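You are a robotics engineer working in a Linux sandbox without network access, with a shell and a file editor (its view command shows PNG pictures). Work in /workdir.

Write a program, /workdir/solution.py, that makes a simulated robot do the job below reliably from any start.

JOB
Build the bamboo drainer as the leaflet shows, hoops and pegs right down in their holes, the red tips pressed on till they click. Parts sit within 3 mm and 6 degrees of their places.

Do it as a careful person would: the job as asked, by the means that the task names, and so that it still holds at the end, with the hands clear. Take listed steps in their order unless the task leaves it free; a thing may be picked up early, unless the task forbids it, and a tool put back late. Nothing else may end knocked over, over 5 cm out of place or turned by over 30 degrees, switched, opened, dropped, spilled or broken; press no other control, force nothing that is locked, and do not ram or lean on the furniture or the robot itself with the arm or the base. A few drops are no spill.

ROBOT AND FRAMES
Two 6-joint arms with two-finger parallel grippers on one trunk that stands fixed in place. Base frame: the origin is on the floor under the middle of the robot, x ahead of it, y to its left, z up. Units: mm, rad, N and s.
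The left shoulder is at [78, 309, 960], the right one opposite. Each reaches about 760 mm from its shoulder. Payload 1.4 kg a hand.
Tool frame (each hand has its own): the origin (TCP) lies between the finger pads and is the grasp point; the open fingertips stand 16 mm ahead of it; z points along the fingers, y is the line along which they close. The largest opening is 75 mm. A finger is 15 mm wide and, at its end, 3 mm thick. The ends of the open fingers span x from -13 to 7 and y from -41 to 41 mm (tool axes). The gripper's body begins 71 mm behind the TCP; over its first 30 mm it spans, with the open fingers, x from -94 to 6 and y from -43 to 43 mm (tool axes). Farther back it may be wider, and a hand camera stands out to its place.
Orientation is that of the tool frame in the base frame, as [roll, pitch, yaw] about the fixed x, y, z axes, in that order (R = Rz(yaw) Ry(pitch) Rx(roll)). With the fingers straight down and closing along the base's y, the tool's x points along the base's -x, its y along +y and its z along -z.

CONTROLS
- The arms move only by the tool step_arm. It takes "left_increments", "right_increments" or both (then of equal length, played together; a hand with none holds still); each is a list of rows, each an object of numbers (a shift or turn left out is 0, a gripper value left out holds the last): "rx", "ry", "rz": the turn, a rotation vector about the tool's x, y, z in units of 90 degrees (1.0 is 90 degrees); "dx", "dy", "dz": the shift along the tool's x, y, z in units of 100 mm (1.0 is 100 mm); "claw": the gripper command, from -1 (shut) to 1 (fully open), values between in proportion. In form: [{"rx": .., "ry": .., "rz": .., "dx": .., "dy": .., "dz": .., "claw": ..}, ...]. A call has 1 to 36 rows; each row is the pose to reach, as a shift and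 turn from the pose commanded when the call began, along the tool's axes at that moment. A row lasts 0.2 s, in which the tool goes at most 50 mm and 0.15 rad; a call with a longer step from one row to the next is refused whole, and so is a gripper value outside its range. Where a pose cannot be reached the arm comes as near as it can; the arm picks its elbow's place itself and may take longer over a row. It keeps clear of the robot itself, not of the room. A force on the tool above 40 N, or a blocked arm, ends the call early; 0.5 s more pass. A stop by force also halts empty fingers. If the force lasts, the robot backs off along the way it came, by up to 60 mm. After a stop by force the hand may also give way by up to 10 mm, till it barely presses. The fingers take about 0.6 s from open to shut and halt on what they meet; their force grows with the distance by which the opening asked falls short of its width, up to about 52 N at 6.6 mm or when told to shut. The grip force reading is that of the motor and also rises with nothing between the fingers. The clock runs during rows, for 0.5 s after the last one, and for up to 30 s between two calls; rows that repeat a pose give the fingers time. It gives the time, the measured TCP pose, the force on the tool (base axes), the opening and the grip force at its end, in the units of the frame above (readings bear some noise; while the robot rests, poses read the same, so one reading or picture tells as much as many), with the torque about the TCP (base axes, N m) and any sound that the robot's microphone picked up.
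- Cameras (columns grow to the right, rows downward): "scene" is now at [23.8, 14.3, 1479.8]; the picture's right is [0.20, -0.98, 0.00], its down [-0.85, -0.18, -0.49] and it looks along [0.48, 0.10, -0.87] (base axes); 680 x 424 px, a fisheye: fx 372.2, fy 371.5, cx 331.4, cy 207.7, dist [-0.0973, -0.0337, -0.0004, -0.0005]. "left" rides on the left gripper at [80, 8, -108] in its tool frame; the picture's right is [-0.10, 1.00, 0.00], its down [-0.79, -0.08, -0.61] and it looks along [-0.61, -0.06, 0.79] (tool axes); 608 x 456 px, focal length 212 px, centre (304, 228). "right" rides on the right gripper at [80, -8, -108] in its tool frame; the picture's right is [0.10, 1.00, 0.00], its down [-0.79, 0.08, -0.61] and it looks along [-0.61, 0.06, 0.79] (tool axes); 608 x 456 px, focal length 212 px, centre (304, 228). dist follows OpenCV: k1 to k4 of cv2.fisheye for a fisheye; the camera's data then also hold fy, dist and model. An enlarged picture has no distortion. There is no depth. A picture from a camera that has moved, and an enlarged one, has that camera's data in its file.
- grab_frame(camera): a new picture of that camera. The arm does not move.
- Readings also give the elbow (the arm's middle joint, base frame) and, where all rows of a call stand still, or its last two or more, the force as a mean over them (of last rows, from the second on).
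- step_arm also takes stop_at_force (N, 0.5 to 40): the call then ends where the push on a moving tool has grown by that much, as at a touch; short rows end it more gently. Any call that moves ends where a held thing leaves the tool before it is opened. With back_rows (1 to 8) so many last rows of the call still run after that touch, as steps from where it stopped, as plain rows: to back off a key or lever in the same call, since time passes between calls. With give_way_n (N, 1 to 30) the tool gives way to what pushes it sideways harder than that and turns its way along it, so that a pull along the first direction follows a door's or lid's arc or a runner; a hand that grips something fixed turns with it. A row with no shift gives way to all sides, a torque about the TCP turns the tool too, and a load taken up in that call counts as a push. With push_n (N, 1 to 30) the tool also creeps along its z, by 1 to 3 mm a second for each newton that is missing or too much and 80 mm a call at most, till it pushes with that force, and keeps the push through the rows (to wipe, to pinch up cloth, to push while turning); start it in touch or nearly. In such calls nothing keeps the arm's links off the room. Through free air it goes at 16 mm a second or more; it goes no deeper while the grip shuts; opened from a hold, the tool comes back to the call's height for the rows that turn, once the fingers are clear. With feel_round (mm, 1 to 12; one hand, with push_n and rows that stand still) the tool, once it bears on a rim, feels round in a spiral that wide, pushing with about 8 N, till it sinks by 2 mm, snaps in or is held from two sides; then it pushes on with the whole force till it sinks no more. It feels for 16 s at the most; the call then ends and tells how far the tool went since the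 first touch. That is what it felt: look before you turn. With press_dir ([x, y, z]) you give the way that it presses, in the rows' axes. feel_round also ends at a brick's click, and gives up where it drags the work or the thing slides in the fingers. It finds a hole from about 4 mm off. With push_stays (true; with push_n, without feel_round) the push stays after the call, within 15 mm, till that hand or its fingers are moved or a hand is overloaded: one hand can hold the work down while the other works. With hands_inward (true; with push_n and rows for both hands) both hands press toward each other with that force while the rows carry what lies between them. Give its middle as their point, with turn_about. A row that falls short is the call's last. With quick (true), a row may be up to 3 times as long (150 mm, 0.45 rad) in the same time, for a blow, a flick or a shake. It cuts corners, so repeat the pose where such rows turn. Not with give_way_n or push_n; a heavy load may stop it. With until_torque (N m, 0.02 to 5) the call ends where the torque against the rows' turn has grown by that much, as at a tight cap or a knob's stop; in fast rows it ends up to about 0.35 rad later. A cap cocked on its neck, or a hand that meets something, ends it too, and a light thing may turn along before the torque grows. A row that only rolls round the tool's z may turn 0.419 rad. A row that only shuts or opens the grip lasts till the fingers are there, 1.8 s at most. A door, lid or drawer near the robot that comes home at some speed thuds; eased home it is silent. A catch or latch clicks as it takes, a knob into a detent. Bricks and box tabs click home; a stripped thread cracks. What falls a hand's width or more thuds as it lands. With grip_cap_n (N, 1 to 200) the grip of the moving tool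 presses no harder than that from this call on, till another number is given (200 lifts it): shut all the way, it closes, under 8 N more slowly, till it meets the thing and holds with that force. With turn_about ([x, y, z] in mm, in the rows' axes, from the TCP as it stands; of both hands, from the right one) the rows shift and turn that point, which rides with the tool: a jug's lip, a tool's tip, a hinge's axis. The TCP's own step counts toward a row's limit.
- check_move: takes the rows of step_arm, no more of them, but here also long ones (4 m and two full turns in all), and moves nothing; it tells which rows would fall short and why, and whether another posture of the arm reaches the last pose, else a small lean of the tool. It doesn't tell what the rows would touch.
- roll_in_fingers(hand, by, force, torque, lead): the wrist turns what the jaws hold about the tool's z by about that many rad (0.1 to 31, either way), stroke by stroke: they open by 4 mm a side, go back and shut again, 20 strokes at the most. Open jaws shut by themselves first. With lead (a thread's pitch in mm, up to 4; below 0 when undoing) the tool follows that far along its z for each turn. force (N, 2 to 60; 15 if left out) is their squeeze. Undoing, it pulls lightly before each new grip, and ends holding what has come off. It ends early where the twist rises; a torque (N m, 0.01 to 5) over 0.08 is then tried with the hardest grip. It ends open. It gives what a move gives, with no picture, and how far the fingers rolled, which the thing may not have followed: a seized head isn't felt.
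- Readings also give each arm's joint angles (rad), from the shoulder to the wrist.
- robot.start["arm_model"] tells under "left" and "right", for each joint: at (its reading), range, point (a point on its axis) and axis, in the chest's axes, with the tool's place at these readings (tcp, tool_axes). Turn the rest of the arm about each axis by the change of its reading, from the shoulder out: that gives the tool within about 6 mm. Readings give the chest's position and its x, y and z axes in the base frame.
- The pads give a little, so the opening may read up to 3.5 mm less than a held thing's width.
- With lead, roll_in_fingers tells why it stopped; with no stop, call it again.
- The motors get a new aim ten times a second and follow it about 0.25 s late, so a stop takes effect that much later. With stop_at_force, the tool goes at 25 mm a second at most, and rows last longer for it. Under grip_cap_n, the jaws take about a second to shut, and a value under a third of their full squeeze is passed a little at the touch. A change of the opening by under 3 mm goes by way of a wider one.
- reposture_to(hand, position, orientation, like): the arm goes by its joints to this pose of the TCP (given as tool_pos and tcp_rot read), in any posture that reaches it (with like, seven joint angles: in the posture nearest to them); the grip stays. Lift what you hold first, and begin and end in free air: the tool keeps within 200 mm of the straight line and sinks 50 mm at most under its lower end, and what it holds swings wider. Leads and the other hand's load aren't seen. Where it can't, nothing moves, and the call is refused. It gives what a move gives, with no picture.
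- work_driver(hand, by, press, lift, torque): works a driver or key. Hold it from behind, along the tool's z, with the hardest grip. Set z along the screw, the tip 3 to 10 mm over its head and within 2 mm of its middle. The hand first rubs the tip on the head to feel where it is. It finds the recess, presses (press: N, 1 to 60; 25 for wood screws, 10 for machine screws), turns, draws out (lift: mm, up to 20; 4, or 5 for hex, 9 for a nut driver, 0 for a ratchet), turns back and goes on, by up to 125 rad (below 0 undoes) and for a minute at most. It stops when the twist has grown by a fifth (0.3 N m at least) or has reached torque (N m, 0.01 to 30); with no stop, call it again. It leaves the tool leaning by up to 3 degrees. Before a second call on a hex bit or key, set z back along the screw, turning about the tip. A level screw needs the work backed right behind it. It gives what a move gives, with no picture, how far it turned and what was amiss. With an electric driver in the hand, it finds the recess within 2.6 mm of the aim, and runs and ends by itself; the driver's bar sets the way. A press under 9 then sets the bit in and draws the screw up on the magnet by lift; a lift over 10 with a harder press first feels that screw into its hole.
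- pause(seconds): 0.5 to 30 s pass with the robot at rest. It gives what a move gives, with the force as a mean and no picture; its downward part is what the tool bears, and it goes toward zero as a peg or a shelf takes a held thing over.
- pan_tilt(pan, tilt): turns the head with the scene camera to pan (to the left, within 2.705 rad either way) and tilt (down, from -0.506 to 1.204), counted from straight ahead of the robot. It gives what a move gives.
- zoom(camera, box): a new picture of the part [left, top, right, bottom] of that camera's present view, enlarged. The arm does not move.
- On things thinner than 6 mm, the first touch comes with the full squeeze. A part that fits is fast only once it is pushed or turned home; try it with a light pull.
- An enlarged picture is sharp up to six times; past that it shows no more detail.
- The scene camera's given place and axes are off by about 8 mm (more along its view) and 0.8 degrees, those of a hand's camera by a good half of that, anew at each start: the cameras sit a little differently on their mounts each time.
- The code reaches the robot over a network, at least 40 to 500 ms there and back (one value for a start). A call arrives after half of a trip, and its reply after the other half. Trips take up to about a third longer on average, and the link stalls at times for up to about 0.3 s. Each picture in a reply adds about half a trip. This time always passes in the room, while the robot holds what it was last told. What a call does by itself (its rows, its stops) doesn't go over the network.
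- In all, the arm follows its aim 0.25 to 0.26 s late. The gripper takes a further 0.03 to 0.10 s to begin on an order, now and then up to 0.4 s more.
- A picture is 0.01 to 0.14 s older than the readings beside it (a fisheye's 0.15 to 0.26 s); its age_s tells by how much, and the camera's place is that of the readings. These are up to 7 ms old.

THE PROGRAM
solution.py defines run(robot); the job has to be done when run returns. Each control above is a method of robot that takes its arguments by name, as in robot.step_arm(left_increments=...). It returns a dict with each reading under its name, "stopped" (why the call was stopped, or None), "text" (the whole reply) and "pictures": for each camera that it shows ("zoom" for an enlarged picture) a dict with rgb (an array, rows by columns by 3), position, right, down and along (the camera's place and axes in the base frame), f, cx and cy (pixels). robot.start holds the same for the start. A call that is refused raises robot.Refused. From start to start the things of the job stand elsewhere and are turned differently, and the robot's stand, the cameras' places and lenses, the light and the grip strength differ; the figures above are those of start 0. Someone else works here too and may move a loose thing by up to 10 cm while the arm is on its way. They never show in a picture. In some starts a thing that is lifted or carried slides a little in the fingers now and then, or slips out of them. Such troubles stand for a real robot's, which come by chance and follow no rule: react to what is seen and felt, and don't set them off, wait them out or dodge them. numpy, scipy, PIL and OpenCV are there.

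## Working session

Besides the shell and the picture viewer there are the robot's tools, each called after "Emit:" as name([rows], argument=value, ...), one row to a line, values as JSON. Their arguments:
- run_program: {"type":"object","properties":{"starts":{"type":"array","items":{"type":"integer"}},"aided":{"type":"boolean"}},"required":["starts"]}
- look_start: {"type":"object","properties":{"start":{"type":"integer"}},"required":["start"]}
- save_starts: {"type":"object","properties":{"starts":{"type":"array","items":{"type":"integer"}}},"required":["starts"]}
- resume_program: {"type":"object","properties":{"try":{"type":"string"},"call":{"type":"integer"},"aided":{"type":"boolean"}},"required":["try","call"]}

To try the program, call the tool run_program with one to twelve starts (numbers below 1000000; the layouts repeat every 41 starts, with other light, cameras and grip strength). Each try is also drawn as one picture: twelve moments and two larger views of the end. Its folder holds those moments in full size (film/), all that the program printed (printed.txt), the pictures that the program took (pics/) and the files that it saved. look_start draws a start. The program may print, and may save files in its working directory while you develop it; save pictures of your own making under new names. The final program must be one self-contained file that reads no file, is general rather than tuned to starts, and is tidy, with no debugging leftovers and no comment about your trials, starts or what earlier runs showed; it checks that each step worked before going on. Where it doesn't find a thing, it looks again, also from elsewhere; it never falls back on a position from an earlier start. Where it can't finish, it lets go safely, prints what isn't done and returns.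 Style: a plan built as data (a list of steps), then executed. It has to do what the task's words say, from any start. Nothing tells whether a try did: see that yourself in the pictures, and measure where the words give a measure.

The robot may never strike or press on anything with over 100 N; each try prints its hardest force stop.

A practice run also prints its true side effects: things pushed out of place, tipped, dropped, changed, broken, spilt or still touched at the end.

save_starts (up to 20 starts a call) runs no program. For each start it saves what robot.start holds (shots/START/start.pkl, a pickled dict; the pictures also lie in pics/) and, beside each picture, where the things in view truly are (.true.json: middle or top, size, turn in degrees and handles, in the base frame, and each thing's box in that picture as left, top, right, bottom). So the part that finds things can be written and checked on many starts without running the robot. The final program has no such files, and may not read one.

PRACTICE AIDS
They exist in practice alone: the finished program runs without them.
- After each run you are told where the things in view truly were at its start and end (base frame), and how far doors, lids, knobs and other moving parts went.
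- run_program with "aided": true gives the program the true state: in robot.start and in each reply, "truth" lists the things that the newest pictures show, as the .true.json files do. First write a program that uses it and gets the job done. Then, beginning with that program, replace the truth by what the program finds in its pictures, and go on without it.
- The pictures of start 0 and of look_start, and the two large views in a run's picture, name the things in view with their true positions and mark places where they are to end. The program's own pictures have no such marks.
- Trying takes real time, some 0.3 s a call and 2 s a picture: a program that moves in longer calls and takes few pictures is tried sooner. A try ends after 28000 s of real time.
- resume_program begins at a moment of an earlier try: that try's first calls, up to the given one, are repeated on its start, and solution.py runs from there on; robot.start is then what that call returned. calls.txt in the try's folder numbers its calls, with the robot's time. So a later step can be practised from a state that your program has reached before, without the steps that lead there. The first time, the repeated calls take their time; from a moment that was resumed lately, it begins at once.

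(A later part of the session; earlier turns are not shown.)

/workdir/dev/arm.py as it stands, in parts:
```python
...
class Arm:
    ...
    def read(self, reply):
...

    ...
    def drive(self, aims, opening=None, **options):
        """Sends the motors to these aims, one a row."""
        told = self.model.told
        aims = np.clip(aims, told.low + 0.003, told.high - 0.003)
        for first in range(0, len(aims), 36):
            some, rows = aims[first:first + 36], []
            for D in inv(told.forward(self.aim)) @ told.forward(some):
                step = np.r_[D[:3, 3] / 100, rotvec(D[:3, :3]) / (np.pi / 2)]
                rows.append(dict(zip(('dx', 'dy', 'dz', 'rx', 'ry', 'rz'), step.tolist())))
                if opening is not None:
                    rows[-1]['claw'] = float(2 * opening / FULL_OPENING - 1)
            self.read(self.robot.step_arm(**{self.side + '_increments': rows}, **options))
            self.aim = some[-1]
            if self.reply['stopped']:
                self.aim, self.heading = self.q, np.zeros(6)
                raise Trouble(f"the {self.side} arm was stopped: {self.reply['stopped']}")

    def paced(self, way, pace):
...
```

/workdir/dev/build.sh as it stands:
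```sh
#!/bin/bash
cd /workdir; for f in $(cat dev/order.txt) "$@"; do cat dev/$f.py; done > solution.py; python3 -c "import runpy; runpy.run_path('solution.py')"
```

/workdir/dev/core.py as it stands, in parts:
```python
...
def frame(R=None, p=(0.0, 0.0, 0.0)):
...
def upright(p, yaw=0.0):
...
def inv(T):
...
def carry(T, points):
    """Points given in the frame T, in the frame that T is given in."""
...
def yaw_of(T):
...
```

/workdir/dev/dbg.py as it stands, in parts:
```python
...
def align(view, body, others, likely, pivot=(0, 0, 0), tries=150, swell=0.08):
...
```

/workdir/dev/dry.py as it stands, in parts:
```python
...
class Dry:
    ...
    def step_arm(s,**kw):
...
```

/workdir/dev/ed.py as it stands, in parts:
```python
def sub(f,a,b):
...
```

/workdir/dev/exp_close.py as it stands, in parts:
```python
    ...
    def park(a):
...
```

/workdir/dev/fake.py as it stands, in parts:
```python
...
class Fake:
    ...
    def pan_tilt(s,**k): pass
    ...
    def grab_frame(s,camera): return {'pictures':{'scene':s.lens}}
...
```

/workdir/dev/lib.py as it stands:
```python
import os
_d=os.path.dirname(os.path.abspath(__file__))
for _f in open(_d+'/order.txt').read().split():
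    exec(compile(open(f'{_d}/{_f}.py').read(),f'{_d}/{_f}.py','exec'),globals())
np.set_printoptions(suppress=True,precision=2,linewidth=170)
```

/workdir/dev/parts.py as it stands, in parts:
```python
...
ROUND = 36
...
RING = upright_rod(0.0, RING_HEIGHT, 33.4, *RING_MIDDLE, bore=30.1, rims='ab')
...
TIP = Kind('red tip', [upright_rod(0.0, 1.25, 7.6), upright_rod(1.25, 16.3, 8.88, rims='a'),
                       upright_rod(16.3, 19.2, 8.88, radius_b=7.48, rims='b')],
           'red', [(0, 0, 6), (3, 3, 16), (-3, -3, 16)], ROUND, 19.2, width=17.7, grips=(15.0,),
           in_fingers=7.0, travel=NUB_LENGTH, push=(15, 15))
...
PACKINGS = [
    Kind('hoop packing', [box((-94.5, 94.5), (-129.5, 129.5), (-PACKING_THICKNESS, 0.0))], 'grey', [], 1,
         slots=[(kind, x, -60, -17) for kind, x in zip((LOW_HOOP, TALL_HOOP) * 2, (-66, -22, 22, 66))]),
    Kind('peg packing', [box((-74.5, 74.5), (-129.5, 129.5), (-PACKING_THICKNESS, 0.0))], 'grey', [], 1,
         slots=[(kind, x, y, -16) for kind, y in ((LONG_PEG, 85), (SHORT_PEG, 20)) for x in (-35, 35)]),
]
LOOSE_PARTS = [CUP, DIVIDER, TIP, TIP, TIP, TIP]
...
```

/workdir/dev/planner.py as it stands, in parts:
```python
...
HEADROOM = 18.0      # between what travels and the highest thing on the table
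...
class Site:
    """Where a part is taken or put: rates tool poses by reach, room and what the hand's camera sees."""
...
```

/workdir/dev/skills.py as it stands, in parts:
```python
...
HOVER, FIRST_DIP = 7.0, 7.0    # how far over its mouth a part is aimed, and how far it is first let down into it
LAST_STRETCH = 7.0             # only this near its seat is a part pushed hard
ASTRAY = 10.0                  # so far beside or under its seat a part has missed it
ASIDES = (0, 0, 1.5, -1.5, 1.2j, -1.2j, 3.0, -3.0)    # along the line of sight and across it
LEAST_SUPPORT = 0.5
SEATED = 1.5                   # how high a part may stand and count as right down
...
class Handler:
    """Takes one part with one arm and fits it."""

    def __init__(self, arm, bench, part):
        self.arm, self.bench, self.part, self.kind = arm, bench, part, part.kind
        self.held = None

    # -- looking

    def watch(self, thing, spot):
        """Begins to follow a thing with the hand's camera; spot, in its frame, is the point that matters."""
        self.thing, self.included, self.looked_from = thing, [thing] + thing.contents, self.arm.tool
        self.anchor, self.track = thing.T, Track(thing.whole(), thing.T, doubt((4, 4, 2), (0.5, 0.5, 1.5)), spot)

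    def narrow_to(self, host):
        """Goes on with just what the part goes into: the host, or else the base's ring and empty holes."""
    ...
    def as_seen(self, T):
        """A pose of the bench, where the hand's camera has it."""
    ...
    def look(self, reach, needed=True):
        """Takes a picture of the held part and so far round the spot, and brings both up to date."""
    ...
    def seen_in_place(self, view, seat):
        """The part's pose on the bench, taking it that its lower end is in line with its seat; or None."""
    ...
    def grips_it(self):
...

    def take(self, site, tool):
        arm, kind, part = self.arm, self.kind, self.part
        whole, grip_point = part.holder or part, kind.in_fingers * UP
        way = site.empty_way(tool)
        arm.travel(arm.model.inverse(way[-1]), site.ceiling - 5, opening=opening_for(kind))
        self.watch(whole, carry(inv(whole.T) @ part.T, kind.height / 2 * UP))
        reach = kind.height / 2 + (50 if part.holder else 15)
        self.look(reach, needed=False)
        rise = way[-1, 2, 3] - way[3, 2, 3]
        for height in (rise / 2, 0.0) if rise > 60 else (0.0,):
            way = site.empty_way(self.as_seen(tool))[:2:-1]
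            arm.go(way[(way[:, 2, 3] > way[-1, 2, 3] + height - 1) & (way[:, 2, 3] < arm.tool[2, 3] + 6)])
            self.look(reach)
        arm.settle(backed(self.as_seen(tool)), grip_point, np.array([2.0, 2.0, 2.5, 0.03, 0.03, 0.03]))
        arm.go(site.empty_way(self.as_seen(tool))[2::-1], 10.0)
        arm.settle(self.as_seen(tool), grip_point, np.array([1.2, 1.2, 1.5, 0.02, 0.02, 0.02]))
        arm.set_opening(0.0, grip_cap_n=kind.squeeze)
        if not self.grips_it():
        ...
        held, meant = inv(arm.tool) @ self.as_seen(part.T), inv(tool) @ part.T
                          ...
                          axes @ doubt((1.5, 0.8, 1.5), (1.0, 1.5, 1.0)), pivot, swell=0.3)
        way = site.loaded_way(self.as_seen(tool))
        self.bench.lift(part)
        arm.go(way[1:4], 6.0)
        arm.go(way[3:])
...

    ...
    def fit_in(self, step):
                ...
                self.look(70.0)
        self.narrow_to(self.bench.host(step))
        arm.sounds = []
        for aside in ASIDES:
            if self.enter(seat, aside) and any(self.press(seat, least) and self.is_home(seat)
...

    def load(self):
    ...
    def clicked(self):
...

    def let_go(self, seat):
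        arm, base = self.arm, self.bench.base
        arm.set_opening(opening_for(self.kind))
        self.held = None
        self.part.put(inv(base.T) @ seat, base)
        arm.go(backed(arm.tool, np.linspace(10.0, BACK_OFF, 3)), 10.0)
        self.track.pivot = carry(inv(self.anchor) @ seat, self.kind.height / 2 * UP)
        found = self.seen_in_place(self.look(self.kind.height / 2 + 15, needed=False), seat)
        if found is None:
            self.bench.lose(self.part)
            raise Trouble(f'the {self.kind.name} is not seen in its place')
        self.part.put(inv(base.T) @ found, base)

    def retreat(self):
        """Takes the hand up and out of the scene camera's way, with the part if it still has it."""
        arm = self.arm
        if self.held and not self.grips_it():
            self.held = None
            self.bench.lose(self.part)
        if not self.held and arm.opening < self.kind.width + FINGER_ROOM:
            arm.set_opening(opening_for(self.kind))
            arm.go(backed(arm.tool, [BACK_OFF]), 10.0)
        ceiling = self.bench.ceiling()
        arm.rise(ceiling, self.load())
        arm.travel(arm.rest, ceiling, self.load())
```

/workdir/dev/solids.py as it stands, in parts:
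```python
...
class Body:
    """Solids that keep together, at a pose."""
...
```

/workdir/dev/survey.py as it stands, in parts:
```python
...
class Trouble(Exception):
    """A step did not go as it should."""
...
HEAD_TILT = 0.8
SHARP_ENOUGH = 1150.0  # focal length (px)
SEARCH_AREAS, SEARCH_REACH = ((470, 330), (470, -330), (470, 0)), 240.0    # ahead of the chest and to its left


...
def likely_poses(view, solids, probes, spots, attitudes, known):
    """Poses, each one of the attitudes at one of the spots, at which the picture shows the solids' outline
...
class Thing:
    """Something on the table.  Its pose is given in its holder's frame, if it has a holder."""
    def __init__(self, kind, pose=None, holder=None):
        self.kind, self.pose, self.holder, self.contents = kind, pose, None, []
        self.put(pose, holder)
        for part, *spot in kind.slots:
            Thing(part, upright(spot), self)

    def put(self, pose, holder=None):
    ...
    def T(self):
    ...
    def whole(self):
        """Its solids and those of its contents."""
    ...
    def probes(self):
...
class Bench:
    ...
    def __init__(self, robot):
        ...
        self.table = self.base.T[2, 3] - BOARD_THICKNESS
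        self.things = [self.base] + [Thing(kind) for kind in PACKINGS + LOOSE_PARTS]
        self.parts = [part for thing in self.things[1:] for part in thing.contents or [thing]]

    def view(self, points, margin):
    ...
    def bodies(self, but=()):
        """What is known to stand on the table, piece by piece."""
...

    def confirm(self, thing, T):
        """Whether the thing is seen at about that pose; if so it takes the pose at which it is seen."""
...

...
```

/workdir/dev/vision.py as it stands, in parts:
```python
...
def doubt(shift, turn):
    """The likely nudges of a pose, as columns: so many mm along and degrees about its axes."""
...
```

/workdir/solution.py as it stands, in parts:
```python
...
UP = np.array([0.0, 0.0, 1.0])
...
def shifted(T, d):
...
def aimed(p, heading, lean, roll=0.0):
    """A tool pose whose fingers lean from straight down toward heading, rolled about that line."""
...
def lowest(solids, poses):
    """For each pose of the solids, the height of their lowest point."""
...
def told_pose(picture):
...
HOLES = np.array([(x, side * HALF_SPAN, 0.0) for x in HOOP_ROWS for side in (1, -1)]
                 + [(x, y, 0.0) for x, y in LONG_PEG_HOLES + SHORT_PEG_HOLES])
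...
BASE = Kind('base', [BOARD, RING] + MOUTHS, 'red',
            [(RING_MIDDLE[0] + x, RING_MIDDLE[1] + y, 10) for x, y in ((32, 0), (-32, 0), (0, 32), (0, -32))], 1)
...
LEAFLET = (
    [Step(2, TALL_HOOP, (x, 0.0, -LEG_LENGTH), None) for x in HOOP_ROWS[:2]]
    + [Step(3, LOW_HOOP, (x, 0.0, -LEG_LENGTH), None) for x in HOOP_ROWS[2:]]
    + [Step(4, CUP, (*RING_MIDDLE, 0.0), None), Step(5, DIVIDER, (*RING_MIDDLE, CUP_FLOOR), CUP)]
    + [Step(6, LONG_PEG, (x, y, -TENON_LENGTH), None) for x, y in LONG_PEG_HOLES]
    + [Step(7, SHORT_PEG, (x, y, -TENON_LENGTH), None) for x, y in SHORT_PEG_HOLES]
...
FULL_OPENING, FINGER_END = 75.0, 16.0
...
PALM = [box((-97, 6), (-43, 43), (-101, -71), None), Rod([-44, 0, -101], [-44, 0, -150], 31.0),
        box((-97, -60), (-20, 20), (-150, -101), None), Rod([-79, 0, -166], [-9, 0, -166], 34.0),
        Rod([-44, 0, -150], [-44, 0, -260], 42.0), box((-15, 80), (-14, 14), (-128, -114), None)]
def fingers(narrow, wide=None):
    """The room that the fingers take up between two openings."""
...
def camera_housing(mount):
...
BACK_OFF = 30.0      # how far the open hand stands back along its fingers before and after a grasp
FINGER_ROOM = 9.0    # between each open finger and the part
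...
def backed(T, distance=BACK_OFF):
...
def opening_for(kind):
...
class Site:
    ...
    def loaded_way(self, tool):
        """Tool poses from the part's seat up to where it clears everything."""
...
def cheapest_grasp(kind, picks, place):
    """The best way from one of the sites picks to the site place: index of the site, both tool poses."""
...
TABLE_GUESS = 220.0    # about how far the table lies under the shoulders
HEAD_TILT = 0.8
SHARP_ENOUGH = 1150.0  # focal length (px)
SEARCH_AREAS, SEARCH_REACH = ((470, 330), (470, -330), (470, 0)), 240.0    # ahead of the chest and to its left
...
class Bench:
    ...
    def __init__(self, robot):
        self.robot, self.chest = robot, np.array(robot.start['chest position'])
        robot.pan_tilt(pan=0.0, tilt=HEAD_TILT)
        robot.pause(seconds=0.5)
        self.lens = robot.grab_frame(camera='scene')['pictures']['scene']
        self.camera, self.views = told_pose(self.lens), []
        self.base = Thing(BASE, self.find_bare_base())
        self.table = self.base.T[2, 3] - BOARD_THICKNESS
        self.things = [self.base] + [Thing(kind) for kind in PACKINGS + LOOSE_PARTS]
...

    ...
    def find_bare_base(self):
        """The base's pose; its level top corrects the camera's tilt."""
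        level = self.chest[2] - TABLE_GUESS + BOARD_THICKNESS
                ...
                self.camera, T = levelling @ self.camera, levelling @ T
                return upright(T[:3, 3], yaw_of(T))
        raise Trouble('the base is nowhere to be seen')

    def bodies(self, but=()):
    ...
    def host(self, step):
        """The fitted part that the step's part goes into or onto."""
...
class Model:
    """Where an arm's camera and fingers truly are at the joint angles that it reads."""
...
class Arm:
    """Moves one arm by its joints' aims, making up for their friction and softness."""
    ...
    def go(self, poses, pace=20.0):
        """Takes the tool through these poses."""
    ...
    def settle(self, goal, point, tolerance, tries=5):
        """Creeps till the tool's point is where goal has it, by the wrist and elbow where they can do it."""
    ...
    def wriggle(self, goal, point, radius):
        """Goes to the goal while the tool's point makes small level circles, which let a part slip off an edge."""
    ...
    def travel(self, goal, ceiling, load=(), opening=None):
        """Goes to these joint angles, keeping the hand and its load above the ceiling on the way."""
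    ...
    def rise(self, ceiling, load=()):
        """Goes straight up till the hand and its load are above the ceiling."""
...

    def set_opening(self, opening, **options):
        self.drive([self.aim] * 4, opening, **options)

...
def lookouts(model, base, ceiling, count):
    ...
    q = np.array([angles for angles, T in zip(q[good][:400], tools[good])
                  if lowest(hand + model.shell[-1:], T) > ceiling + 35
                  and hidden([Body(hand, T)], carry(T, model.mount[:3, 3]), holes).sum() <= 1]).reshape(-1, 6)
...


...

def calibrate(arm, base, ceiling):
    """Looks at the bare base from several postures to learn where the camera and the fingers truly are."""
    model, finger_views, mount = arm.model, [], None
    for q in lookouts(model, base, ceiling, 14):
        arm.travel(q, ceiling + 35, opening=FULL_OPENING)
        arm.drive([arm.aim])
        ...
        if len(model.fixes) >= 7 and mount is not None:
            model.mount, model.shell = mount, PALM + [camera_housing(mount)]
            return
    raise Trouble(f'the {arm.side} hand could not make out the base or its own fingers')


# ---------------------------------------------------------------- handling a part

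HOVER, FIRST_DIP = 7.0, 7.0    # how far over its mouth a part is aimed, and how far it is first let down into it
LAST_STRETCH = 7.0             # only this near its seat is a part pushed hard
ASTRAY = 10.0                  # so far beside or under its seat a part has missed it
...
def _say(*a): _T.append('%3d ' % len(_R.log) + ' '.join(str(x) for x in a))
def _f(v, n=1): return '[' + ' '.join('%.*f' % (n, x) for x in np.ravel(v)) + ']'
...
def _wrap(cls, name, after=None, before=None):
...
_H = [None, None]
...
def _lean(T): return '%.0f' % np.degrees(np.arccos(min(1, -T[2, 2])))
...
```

```bash
cd /workdir/dev && mkdir -p ../old && cp -r . ../old/dev_0445 && python3 - <<'E'
from ed import sub
# ---- arm: refusals are troubles too
sub('arm', """            self.read(self.robot.step_arm(**{self.side + '_increments': rows}, **options))
            self.aim = some[-1]
""", """            try:
                self.read(self.robot.step_arm(**{self.side + '_increments': rows}, **options))
            except self.robot.Refused as refusal:
                raise Trouble(f'a move of the {self.side} arm was refused: {refusal}') from refusal
            self.aim = some[-1]
""")
sub('arm', """                raise Trouble(f"the {self.side} arm was stopped: {self.reply['stopped']}")""",
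           """                raise Trouble(self.reply['stopped'].split(';')[0])""")

# ---- survey
sub('survey', """        self.kind, self.pose, self.holder, self.contents = kind, pose, None, []
""", """        self.kind, self.pose, self.holder, self.contents = kind, pose, None, []
        self.last_spots, self.niches = [], []    # if it is lost: where it was, and where it may have dropped in
""")
sub('survey', """        self.things = [self.base] + [Thing(kind) for kind in PACKINGS + LOOSE_PARTS]
        self.parts = [part for thing in self.things[1:] for part in thing.contents or [thing]]
""", """        self.boards = [self.base] + [Thing(kind) for kind in PACKINGS]
        self.parts = [part for board in self.boards for part in board.contents] + [Thing(kind) for kind in LOOSE_PARTS]
        self.lifted = None

    @property
    def things(self):
        \"\"\"What stands on its own.\"\"\"
        return self.boards + [part for part in self.parts if not part.holder and part is not self.lifted]
""")
old=open('survey.py').read()
i=old.index("    def confirm(self, thing, T):")
new=old[:i]+'''    def sighting(self, thing, T, eye):
        """The pose near T at which the eye sees the thing, or None."""
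        body = Body(thing.whole(), T)
        fit = align(eye.view(body.balls()[:, :3], 15.0), body, self.bodies([thing] + thing.contents),
                    doubt((2.5, 2.5, 0.3), (0.05, 0.05, 2.0)), tries=30)
        return upright(fit.T[:3, 3], yaw_of(fit.T)) if fit.support >= (0.7 if thing.kind.height else 0.55) else None

    def ground(self, points):
        """The height of what lies under the points: the table, the base or a packing."""
        heights = np.full(len(points), self.table)
        for board in self.boards:
            if board.pose is not None:
                over = np.abs(carry(inv(board.T), points)[:, :2]) < board.kind.solids[0].corners[-1, :2]
                heights[over.all(1)] = board.T[2, 3]
        return heights

    def search(self, thing, middles, reach, eye):
        """The pose at which the eye sees the thing standing within reach of these points, or None."""
        solids, found, line = thing.whole(), [], np.arange(-reach, reach, 2.5)
        radius = np.linalg.norm(Body(solids, np.eye(4)).balls()[:, :2], axis=1).max()
        yaws = np.arange(0, 2 * np.pi / thing.kind.turns, 5.0 / radius if thing.kind.turns < ROUND else 1)
        for x, y in middles:
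            view = eye.view([[x, y, self.table], [x, y, self.table + 80]], reach + 70)
            spots = np.stack(np.meshgrid(x + line, y + line, self.table), -1).reshape(-1, 3)
            spots[:, 2] = self.ground(spots) if thing.kind.height else self.table - solids[0].corners[0, 2]
            found += likely_poses(view, solids, thing.probes(), spots, upright([0, 0, 0], yaws),
                                  self.bodies([thing] + thing.contents))
        sightings = (self.sighting(thing, T, eye) for _, T in sorted(found, key=lambda pair: -pair[0])[:4])
        return next((T for T in sightings if T is not None), None)

    def find(self, thing):
        for pose, holder in thing.niches:
            if holder.pose is not None and self.sighting(thing, holder.T @ pose, self) is not None:
                return thing.put(pose, holder)
        for middles, reach in ((thing.last_spots, 130.0), (self.chest[:2] + SEARCH_AREAS, SEARCH_REACH)):
            if thing.pose is None:
                thing.put(self.search(thing, middles, reach, self))

    def review(self):
        """Brings all poses up to date.  What is seen nowhere has the pose None."""
        self.views, things = [], [thing for thing in self.things if thing.probes()]
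        for thing in things:
            if thing.pose is not None:
                thing.last_spots, thing.niches = [thing.pose[:2, 3]], []
                thing.put(self.sighting(thing, thing.pose, self))
        for thing in things:
            if thing.pose is None:
                self.find(thing)

    def lift(self, part):
        self.lifted = part
        part.put(None)

    def lose(self, part, spot, niches):
        """Takes in that the part has got away at that spot, perhaps into one of the niches (pose, holder)."""
        self.lifted, part.last_spots, part.niches = None, [spot[:2]], niches
        part.put(None)

    def part_at(self, step, kind):
        """The part of that kind that stands on the base in line with the step's spot."""
        return next((part for part in self.base.contents if part.kind is kind
                     and np.linalg.norm(part.pose[:2, 3] - step.spot[:2]) < ASTRAY), None)

    def seat(self, arm, step):
        inside = [self.part_at(step, step.kind), self.part_at(step, step.host) if step.kind is TIP else None]
        return Site(arm.model, step.kind, self.base.T @ frame(None, step.spot), step.kind.travel,
                    self.obstacles(inside), self.base.T[2, 3])

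    def stand(self, arm, part):
        floor = self.ground(part.T[None, :3, 3])[0]
        depth = part.kind.travel if part.holder is self.base else max(floor - part.T[2, 3], 0.0)
        return Site(arm.model, part.kind, part.T, depth, self.obstacles([part]), floor)

    def obstacles(self, but):
        return [Body([RING], self.base.T)] + self.bodies(self.boards + but)

    def ceiling(self):
        """A height that is clear of everything on the table."""
        balls = np.vstack([body.balls() for body in self.bodies()])
        return (balls[:, 2] + balls[:, 3]).max() + HEADROOM
'''
open('survey.py','w').write(new)
sub('survey', "SHARP_ENOUGH = 1150.0  # focal length (px)\n", "SHARP_ENOUGH = 1150.0  # focal length (px)\nASTRAY = 10.0          # so far beside or under its seat a part has missed it\n")
sub('skills', "ASTRAY = 10.0                  # so far beside or under its seat a part has missed it\n", "")
E
cat ed.py; cat fake.py | head -40
```

```text
def sub(f,a,b):
    f='/workdir/dev/'+f+'.py'; s=open(f).read(); assert s.count(a)==1,(f,a,s.count(a)); open(f,'w').write(s.replace(a,b))
import sys; sys.path.insert(0,'dev')
import lib
from lib import *; from logs import Log; from feas import truth
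import time
class Fake:
    def __init__(s,n):
        L=Log(f'runs/014_start{n}'); s.start=L.log[0][2]; s.lens=L.pic(0); s.n=0
        s.src=[L.pic(i) for i in sorted(L.meta) if i>0 and L.log[L.meta[i][0]][1].get('camera')=='scene']; s.src.sort(key=lambda p:p['f'])
    def pan_tilt(s,**k): pass
    pause=pan_tilt
    def grab_frame(s,camera): return {'pictures':{'scene':s.lens}}
    def zoom(s,camera,box):
        s.n+=1; l=s.lens; K=np.array([[l['f'],0,l['cx']],[0,l['fy'],l['cy']],[0,0,1]]); b=np.array(box,float)
        u=cv2.fisheye.undistortPoints(np.array([[b[:2],b[2:],b[[0,3]],b[[2,1]]]]),K,np.array(l['dist']))[0]; lo,hi=u.min(0),u.max(0)
        f=680/(hi-lo).max(); cx,cy=340-(lo+hi)/2*f; R=told_pose(l)[:3,:3]; x,y,z=R.T; Ko=np.array([[f,0,cx-.5],[0,f,cy-.5],[0,0,1]]); out=np.zeros((680,680,3),np.uint8)
        for p in s.src:
            Ks=np.array([[p['f'],0,p['cx']-.5],[0,p['f'],p['cy']-.5],[0,0,1]]); H=Ks@told_pose(p)[:3,:3].T@R@np.linalg.inv(Ko)
            out=cv2.warpPerspective(p['rgb'],H,(680,680),dst=out,flags=cv2.WARP_INVERSE_MAP|cv2.INTER_LINEAR,borderMode=cv2.BORDER_TRANSPARENT)
        return {'pictures':{'zoom':dict(rgb=out,f=f,cx=cx,cy=cy,position=l['position'],right=x,down=y,along=z)}}
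_al=lib.align
def al(*a,**k):
    f=_al(*a,**k); print('%.2f'%f.support,end=' '); return f
lib.align=al
for n in map(int,sys.argv[1:]):
    r=Fake(n); b=Bench(r); t=time.time(); b.review(); print('|',r.n,'%.0fs'%(time.time()-t),end=' ');t=time.time(); b.review(); print('|',r.n,'%.0fs'%(time.time()-t))
    tb,P=truth(n); C=b.base.T@inv(tb)
    print('  ',n,' '.join('%s:%s'%(p.kind.name.split()[-1],'LOST' if (p.holder or p).pose is None else '%.1f'%min([np.linalg.norm((C@q[1])[:3,3]-p.T[:3,3]) for q in P if q[0] is p.kind])) for p in b.parts))
```

```bash
cd /workdir/dev && python3 - <<'E'
from ed import sub
sub('survey', "HEAD_TILT = 0.8\n", "HEAD_POSES = ((0.0, 0.8), (0.25, 0.9), (-0.25, 0.9))    # pan and tilt\n")
sub('survey', """        robot.pan_tilt(pan=0.0, tilt=HEAD_TILT)
        robot.pause(seconds=0.5)
        self.lens = robot.grab_frame(camera='scene')['pictures']['scene']
        self.camera, self.views = told_pose(self.lens), []
        self.base = Thing(BASE, self.find_bare_base())
""", """        for pan, tilt in HEAD_POSES:
            robot.pan_tilt(pan=pan, tilt=tilt)
            robot.pause(seconds=0.5)
            self.lens = robot.grab_frame(camera='scene')['pictures']['scene']
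            self.camera, self.views = told_pose(self.lens), []
            self.base = Thing(BASE, self.find_bare_base())
            if self.base.pose is not None:
                break
        else:
            raise Trouble('the base is nowhere to be seen')
""")
sub('survey', """                return upright(T[:3, 3], yaw_of(T))
        raise Trouble('the base is nowhere to be seen')
""", """                return upright(T[:3, 3], yaw_of(T))
        return None
""")
sub('survey', '''        """The base's pose; its level top corrects the camera's tilt."""''', '''        """The base's pose, or None.  Its level top corrects the camera's tilt."""''')
sub('survey', """            if thing.pose is None:
                self.find(thing)
""", """            if thing.pose is None:
                self.find(thing)
        if self.base.pose is None:
            raise Trouble('the base is nowhere to be seen')
""")

sub('skills', '''    """Takes one part with one arm and fits it."""

    def __init__(self, arm, bench, part):
        self.arm, self.bench, self.part, self.kind = arm, bench, part, part.kind
        self.held = None
''', '''    """Takes one part with one arm, at the site where it stands and by the tool's pose grasp, and fits it."""

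    def __init__(self, arm, bench, part, site, grasp):
        self.arm, self.bench, self.part, self.kind = arm, bench, part, part.kind
        self.origin, self.grasp, self.held = site, grasp, None
        self.niches = [(part.pose, part.holder)] if part.holder else []
''')
sub('skills', """    def take(self, site, tool):
        arm, kind, part = self.arm, self.kind, self.part
""", """    def take(self):
        arm, kind, part, site, tool = self.arm, self.kind, self.part, self.origin, self.grasp
""")
sub('skills', """        way = site.loaded_way(self.as_seen(tool))
        self.bench.lift(part)
""", """        way, self.taken_from = site.loaded_way(self.as_seen(tool)), self.as_seen(part.T)
        self.bench.lift(part)
""")
sub('skills', """        self.narrow_to(self.bench.host(step))
        arm.sounds = []
""", """        self.narrow_to(self.bench.part_at(step, step.host))
        self.niches.append((inv(base.T) @ seat, base))
        arm.sounds = []
""")
s=open('skills.py').read()
i=s.index("    def let_go(self, seat):")
s=s[:i]+'''    def let_go(self, seat):
        """Leaves the part in its seat and makes sure that it stays there; of a tip, its click has told that."""
        arm, base, middle = self.arm, self.bench.base, carry(seat, self.kind.height / 2 * UP)
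        self.release(inv(base.T) @ seat, base)
        if self.kind is TIP:
            return
        self.track.pivot = carry(inv(self.anchor), middle)
        found = self.seen_in_place(self.look(self.kind.height / 2 + 15, needed=False), seat)
        if found is None:
            arm.rise(middle[2] + self.kind.height / 2 + HEADROOM)
            self.watch(base, carry(inv(base.T), middle))
            found = self.seen_in_place(self.look(90.0, needed=False), seat)
        if found is None:
            self.bench.lose(self.part, middle, self.niches)
            raise Trouble(f'the {self.kind.name} is not seen in its place')
        self.part.put(inv(base.T) @ found, base)
        if found[2, 3] > seat[2, 3] + SEATED + 1.0:
            raise Trouble(f'the {self.kind.name} has not stayed right down')

    # -- leaving off

    def release(self, pose, holder):
        self.arm.set_opening(opening_for(self.kind))
        self.held = self.bench.lifted = None
        self.part.put(pose, holder)
        self.arm.go(backed(self.arm.tool, np.linspace(10.0, BACK_OFF, 3)), 10.0)

    def put_back(self):
        """Sets the part down where it was taken."""
        arm, site, point = self.arm, self.origin, self.held.T[:3, 3]
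        tool = self.taken_from @ inv(self.held.T)
        way, over = site.loaded_way(tool)[::-1], shifted(tool, (site.depth + 3.0) * UP)
        arm.travel(arm.reach(way[0]), self.bench.ceiling(), self.load())
        arm.go(way[way[:, 2, 3] > over[2, 3] + HOVER])
        arm.settle(over, point, np.array([0.8, 0.8, 2.0, 0.015, 0.015, 0.01]))
        arm.wriggle(shifted(tool, -UP), point, 1.0)
        self.release(None, None)
        self.bench.lose(self.part, site.T[:3, 3], self.niches)

    def retreat(self):
        """Takes the hand up and out of the scene camera's way, with the part if it still has it."""
        arm = self.arm
        if self.held and not self.grips_it():
            self.held = None
            self.bench.lose(self.part, arm.tool[:3, 3], self.niches)
        if not self.held and arm.opening < self.kind.width + FINGER_ROOM:
            arm.set_opening(opening_for(self.kind))
            if lowest(fingers(arm.opening), arm.tool) < self.bench.ceiling() - HEADROOM:
                arm.go(backed(arm.tool, [BACK_OFF]), 10.0)
        arm.park(self.bench.ceiling(), self.load())
'''
open('skills.py','w').write(s)
sub('arm', """    def set_opening(self""", '''    def park(self, ceiling, load=()):
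        self.rise(ceiling, load)
        self.travel(self.rest, ceiling, load)

    def set_opening(self''')
sub('calib', '''def calibrate(arm, base, ceiling):
    """Looks at the bare base from several postures to learn where the camera and the fingers truly are."""
    model, finger_views, mount = arm.model, [], None
''', '''def calibrate(arm, bench):
    """Looks at the bare base from several postures to learn where the camera and the fingers truly are."""
    arm.model = model = Model(arm.robot.start, arm.side)
    base, ceiling, finger_views, mount = bench.base.T, bench.ceiling() + 40.0, [], None
''')
sub('calib', "arm.travel(q, ceiling + 35, opening=FULL_OPENING)", "arm.travel(q, ceiling, opening=FULL_OPENING)")
sub('calib', "T) > ceiling + 35", "T) > ceiling")
sub('calib', """            model.mount, model.shell = mount, PALM + [camera_housing(mount)]
            return
    raise Trouble(f'the {arm.side} hand could not make out the base or its own fingers')
""", """            model.mount, model.shell = mount, PALM + [camera_housing(mount)]
            break
    arm.park(ceiling)
    bench.review()
    if len(model.fixes) < 7 or mount is None:
        raise Trouble(f'the {arm.side} hand could not make out the base or its own fingers')
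    if np.abs(carry(bench.base.T, HOLES) - carry(base, HOLES)).max() > 5.0:
        raise Trouble('the base has been moved')
""")
E
cat > job.py <<'E'


# ---------------------------------------------------------------- the job

TRIES = 5
LOOKOUTS = ((380, 100), (580, 100), (580, 400), (380, 400))    # ahead of the chest and out to the arm's side
CAMERA_DOWN = 0.66                                             # the lean at which a hand's camera looks straight down


def make_plan(base, arms):
    """The leaflet's steps in its order; within one, the place farthest from the arm comes first."""
    def far_first(step):
        root = arms[step.number > 5].model.root
        return step.number, -np.linalg.norm((carry(base, step.spot) - root)[:2])

    return sorted(LEAFLET, key=far_first)


def insist(action, *arguments):
    """Does something, anew as long as it goes wrong; the last trouble is passed on."""
    for _ in range(TRIES - 1):
        try:
            return action(*arguments)
        except Trouble as trouble:
            print(f'Once more: {trouble}.')
    return action(*arguments)


def look_around(bench, arms, part):
    """Looks from above, with the hands' cameras, for a part that the scene camera does not show."""
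    ceiling = bench.ceiling()
    for arm in arms:
        for ahead, aside in LOOKOUTS:
            if part.pose is None:
                spot = bench.chest[:2] + (ahead, aside * np.sign(arm.rest[0]))
                heading = np.arctan2(*(spot - arm.model.root[:2])[::-1])
                arm.travel(arm.reach(aimed([*spot, ceiling + 80.0], heading, CAMERA_DOWN)), ceiling)
                part.put(bench.search(part, [spot], 170.0, arm))
        arm.park(ceiling)


def choose(bench, arms, step):
    """A handler for the step: for the part that is in its place but not yet home, or else for the handiest."""
    spare = [part for part in bench.parts if part.kind is step.kind and part.holder is not bench.base]
    candidates = [bench.part_at(step, step.kind)] if bench.part_at(step, step.kind) else spare
    if all((part.holder or part).pose is None for part in candidates):
        look_around(bench, arms, candidates[0].holder or candidates[0])
    parts = [part for part in candidates if (part.holder or part).pose is not None]
    if not parts:
        raise Trouble(f'the {step.kind.name} is nowhere to be seen')
    for arm in sorted(arms, key=lambda arm: abs(arm.model.root[1] - parts[0].T[1, 3])):
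        sites = [bench.stand(arm, part) for part in parts]
        found = cheapest_grasp(step.kind, sites, bench.seat(arm, step))
        if found:
            return Handler(arm, bench, parts[found[0]], sites[found[0]], found[1])
    raise Trouble(f'neither hand can bring the {step.kind.name} to its place')


def carry_out(bench, arms, step):
    """Takes a part and fits it.  However that goes, the hand ends empty and out of the way."""
    bench.review()
    handler = choose(bench, arms, step)
    try:
        handler.take()
        handler.fit_in(step)
    except Trouble as trouble:
        insist(handler.retreat)
        if not handler.held:
            raise
        print(f'Once more: {trouble}.')
        bench.review()
        handler.fit_in(step)
    finally:
        insist(handler.leave_off)


def run(robot):
    to_do = list(LEAFLET)
    try:
        arms = [Arm(robot, side) for side in ('left', 'right')]
        for arm in arms:
            insist(arm.park, lowest(fingers(FULL_OPENING), arm.tool) - HEADROOM)
        bench = insist(Bench, robot)
        insist(bench.review)
        for arm in arms:
            insist(calibrate, arm, bench)
        for step in make_plan(bench.base.T, arms):
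            insist(carry_out, bench, arms, step)
            to_do.remove(step)
        print('The drainer is built.')
    except (Trouble, robot.Refused) as trouble:
        print(f'Stopped: {trouble}.')
    for step in to_do:
        print(f'Not done: step {step.number}, a {step.kind.name}.')
E
cat >> skills.py <<'E'

    def leave_off(self):
        self.retreat()
        if self.held:
            self.put_back()
            self.retreat()
E
python3 - <<'E'
from ed import sub
sub('dbg', "def _take(h, site, tool): _H[:] = h, None; _say('TAKE', h.kind.name, _f(site.T[:3, 3], 0), 'lean', _lean(tool))",
           "def _take(h): _H[:] = h, None; _say('TAKE', h.kind.name, _f(h.origin.T[:3, 3], 0), 'lean', _lean(h.grasp))")
sub('dbg', "_wrap(Handler, 'retreat', before=lambda h: _say(' retreat', _tb.format_exc()[-90:].strip().split('\\n')[-1]))\n",
 "_wrap(Handler, 'put_back', before=lambda h: _say(' PUT BACK'))\ndef _tr(self, *a): Exception.__init__(self, *a); _R and _say(' retreat Trouble:', *a)\nTrouble.__init__ = _tr\n")
sub('dbg', "def run(robot):\n", "work = run\ndef run(robot):\n")
E
cd .. && dev/build.sh rec dbg && python3 -m pyflakes solution.py 2>/dev/null | head; echo ok
```

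```text
ok
```

```bash
cd /workdir/dev && python3 - <<'E'
from ed import sub
sub('survey', "        self.last_spots, self.niches = [], []    # if it is lost: where it was, and where it may have dropped in\n",
 "        self.last_spots, self.niches = [], []    # if it is lost: where it was, and where it may have dropped in\n        self.is_fitted = False\n")
sub('skills', """        self.niches = [(part.pose, part.holder)] if part.holder else []
""", """        self.niches = [(part.pose, part.holder)] if part.holder else []
        arm.sounds = []
""")
sub('skills', """        self.release(inv(base.T) @ seat, base)
        if self.kind is TIP:
            return
""", """        self.release(inv(base.T) @ seat, base)
        if self.part.is_fitted:
            return
""")
sub('skills', """            raise Trouble(f'the {self.kind.name} has not stayed right down')
""", """            raise Trouble(f'the {self.kind.name} has not stayed right down')
        self.part.is_fitted = True
""")
sub('skills', """        self.part.put(pose, holder)
        self.arm.go(""", """        self.part.put(pose, holder)
        self.part.is_fitted = self.clicked()
        self.arm.go(""")
sub('skills', """        arm = self.arm
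        if self.held and not self.grips_it():
""", """        arm = self.arm
        if self.held and self.clicked():
            self.release(*self.niches[-1])
        if self.held and not self.grips_it():
""")
sub('skills', "        return self.kind is TIP and any('snap' in sound or 'click' in sound for sound in self.arm.sounds)\n",
 """        at_seat = self.kind is TIP and self.niches
        return bool(at_seat) and any('snap' in sound or 'click' in sound for sound in self.arm.sounds)
""")
sub('job', """    bench.review()
    handler = choose(bench, arms, step)
""", """    if any(part.is_fitted for part in bench.parts_at(step, step.kind)):
        return
    bench.review()
    handler = choose(bench, arms, step)
""")
sub('job', """    candidates = [bench.part_at(step, step.kind)] if bench.part_at(step, step.kind) else spare
""", """    candidates = bench.parts_at(step, step.kind) or spare
""")
sub('survey', '''    def part_at(self, step, kind):
        """The part of that kind that stands on the base in line with the step's spot."""
        return next((part for part in self.base.contents if part.kind is kind
                     and np.linalg.norm(part.pose[:2, 3] - step.spot[:2]) < ASTRAY), None)

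    def seat(self, arm, step):
        inside = [self.part_at(step, step.kind), self.part_at(step, step.host) if step.kind is TIP else None]
''', '''    def parts_at(self, step, kind):
        """The parts of that kind that stand on the base in line with the step's spot: one or none."""
        return [part for part in self.base.contents
                if part.kind is kind and np.linalg.norm(part.pose[:2, 3] - step.spot[:2]) < ASTRAY]

    def seat(self, arm, step):
        inside = self.parts_at(step, step.kind) + (self.parts_at(step, step.host) if step.kind is TIP else [])
''')
sub('skills', "self.narrow_to(self.bench.part_at(step, step.host))", "self.narrow_to(*self.bench.parts_at(step, step.host))")
sub('skills', "    def narrow_to(self, host):", "    def narrow_to(self, host=None):")
E
cd .. && dev/build.sh rec dbg && python3 dev/fake.py 1 3 2>&1 | cut -c1-250; cat dev/dry.py | head -30
```

```text
0.90 0.86 0.88 0.86 0.82 0.94 0.94 0.98 0.97 | 9 26s 0.90 0.90 0.89 0.93 0.81 0.94 0.94 0.98 0.97 | 13 0s
   1 hoop:2.5 hoop:2.2 hoop:1.9 hoop:2.5 peg:0.8 peg:1.8 peg:70.2 peg:1.0 cup:1.9 divider:1.4 tip:43.6 tip:0.4 tip:1.1 tip:0.7
0.89 0.86 0.91 0.77 0.81 0.93 0.94 0.94 0.98 | 9 30s 0.89 0.89 0.91 0.82 0.81 0.93 0.94 0.97 0.98 | 13 0s
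   3 hoop:1.9 hoop:1.3 hoop:1.1 hoop:0.4 peg:1.1 peg:1.9 peg:1.8 peg:2.3 cup:1.0 divider:0.3 tip:1.9 tip:2.4 tip:1.8 tip:2.4
import sys, pickle, runpy, os, numpy as np
from scipy.spatial.transform import Rotation as R
class Dry:
    class Refused(Exception): pass
    def __init__(s,n):
        s.start=pickle.load(open(f'/workdir/shots/{n}/start.pkl','rb')); s.r=dict(s.start); s.r['pictures']={}
    def step_arm(s,**kw):
        s.r=dict(s.r)
        for h in ('left','right'):
            rows=kw.get(h+'_increments')
            if rows:
                assert len(rows)<=36; row=rows[-1]; Q=R.from_euler('xyz',s.r[h+'_tcp_rot'])
                s.r[h+'_tool_pos']=list(s.r[h+'_tool_pos']+Q.apply([row.get(k,0)*100 for k in ('dx','dy','dz')]))
                s.r[h+'_tcp_rot']=list((Q*R.from_rotvec([row.get(k,0)*np.pi/2 for k in ('rx','ry','rz')])).as_euler('xyz'))
        return s.r
    def pan_tilt(s,**kw): return s.r
    pause=pan_tilt
    def grab_frame(s,camera): return {'pictures':{camera:dict(s.start['pictures'][camera])}}
    def zoom(s,camera,box):
        W,H=(680,424) if camera=='scene' else (608,456)
        if box[0]<0 or box[1]<0 or box[2]>W or box[3]>H: print('BOX',camera,box)
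        return {'pictures':{'zoom':dict(s.start['pictures'][camera])}}
os.chdir('/tmp'); runpy.run_path('/workdir/solution.py')['run'](Dry(int(sys.argv[1])))
```

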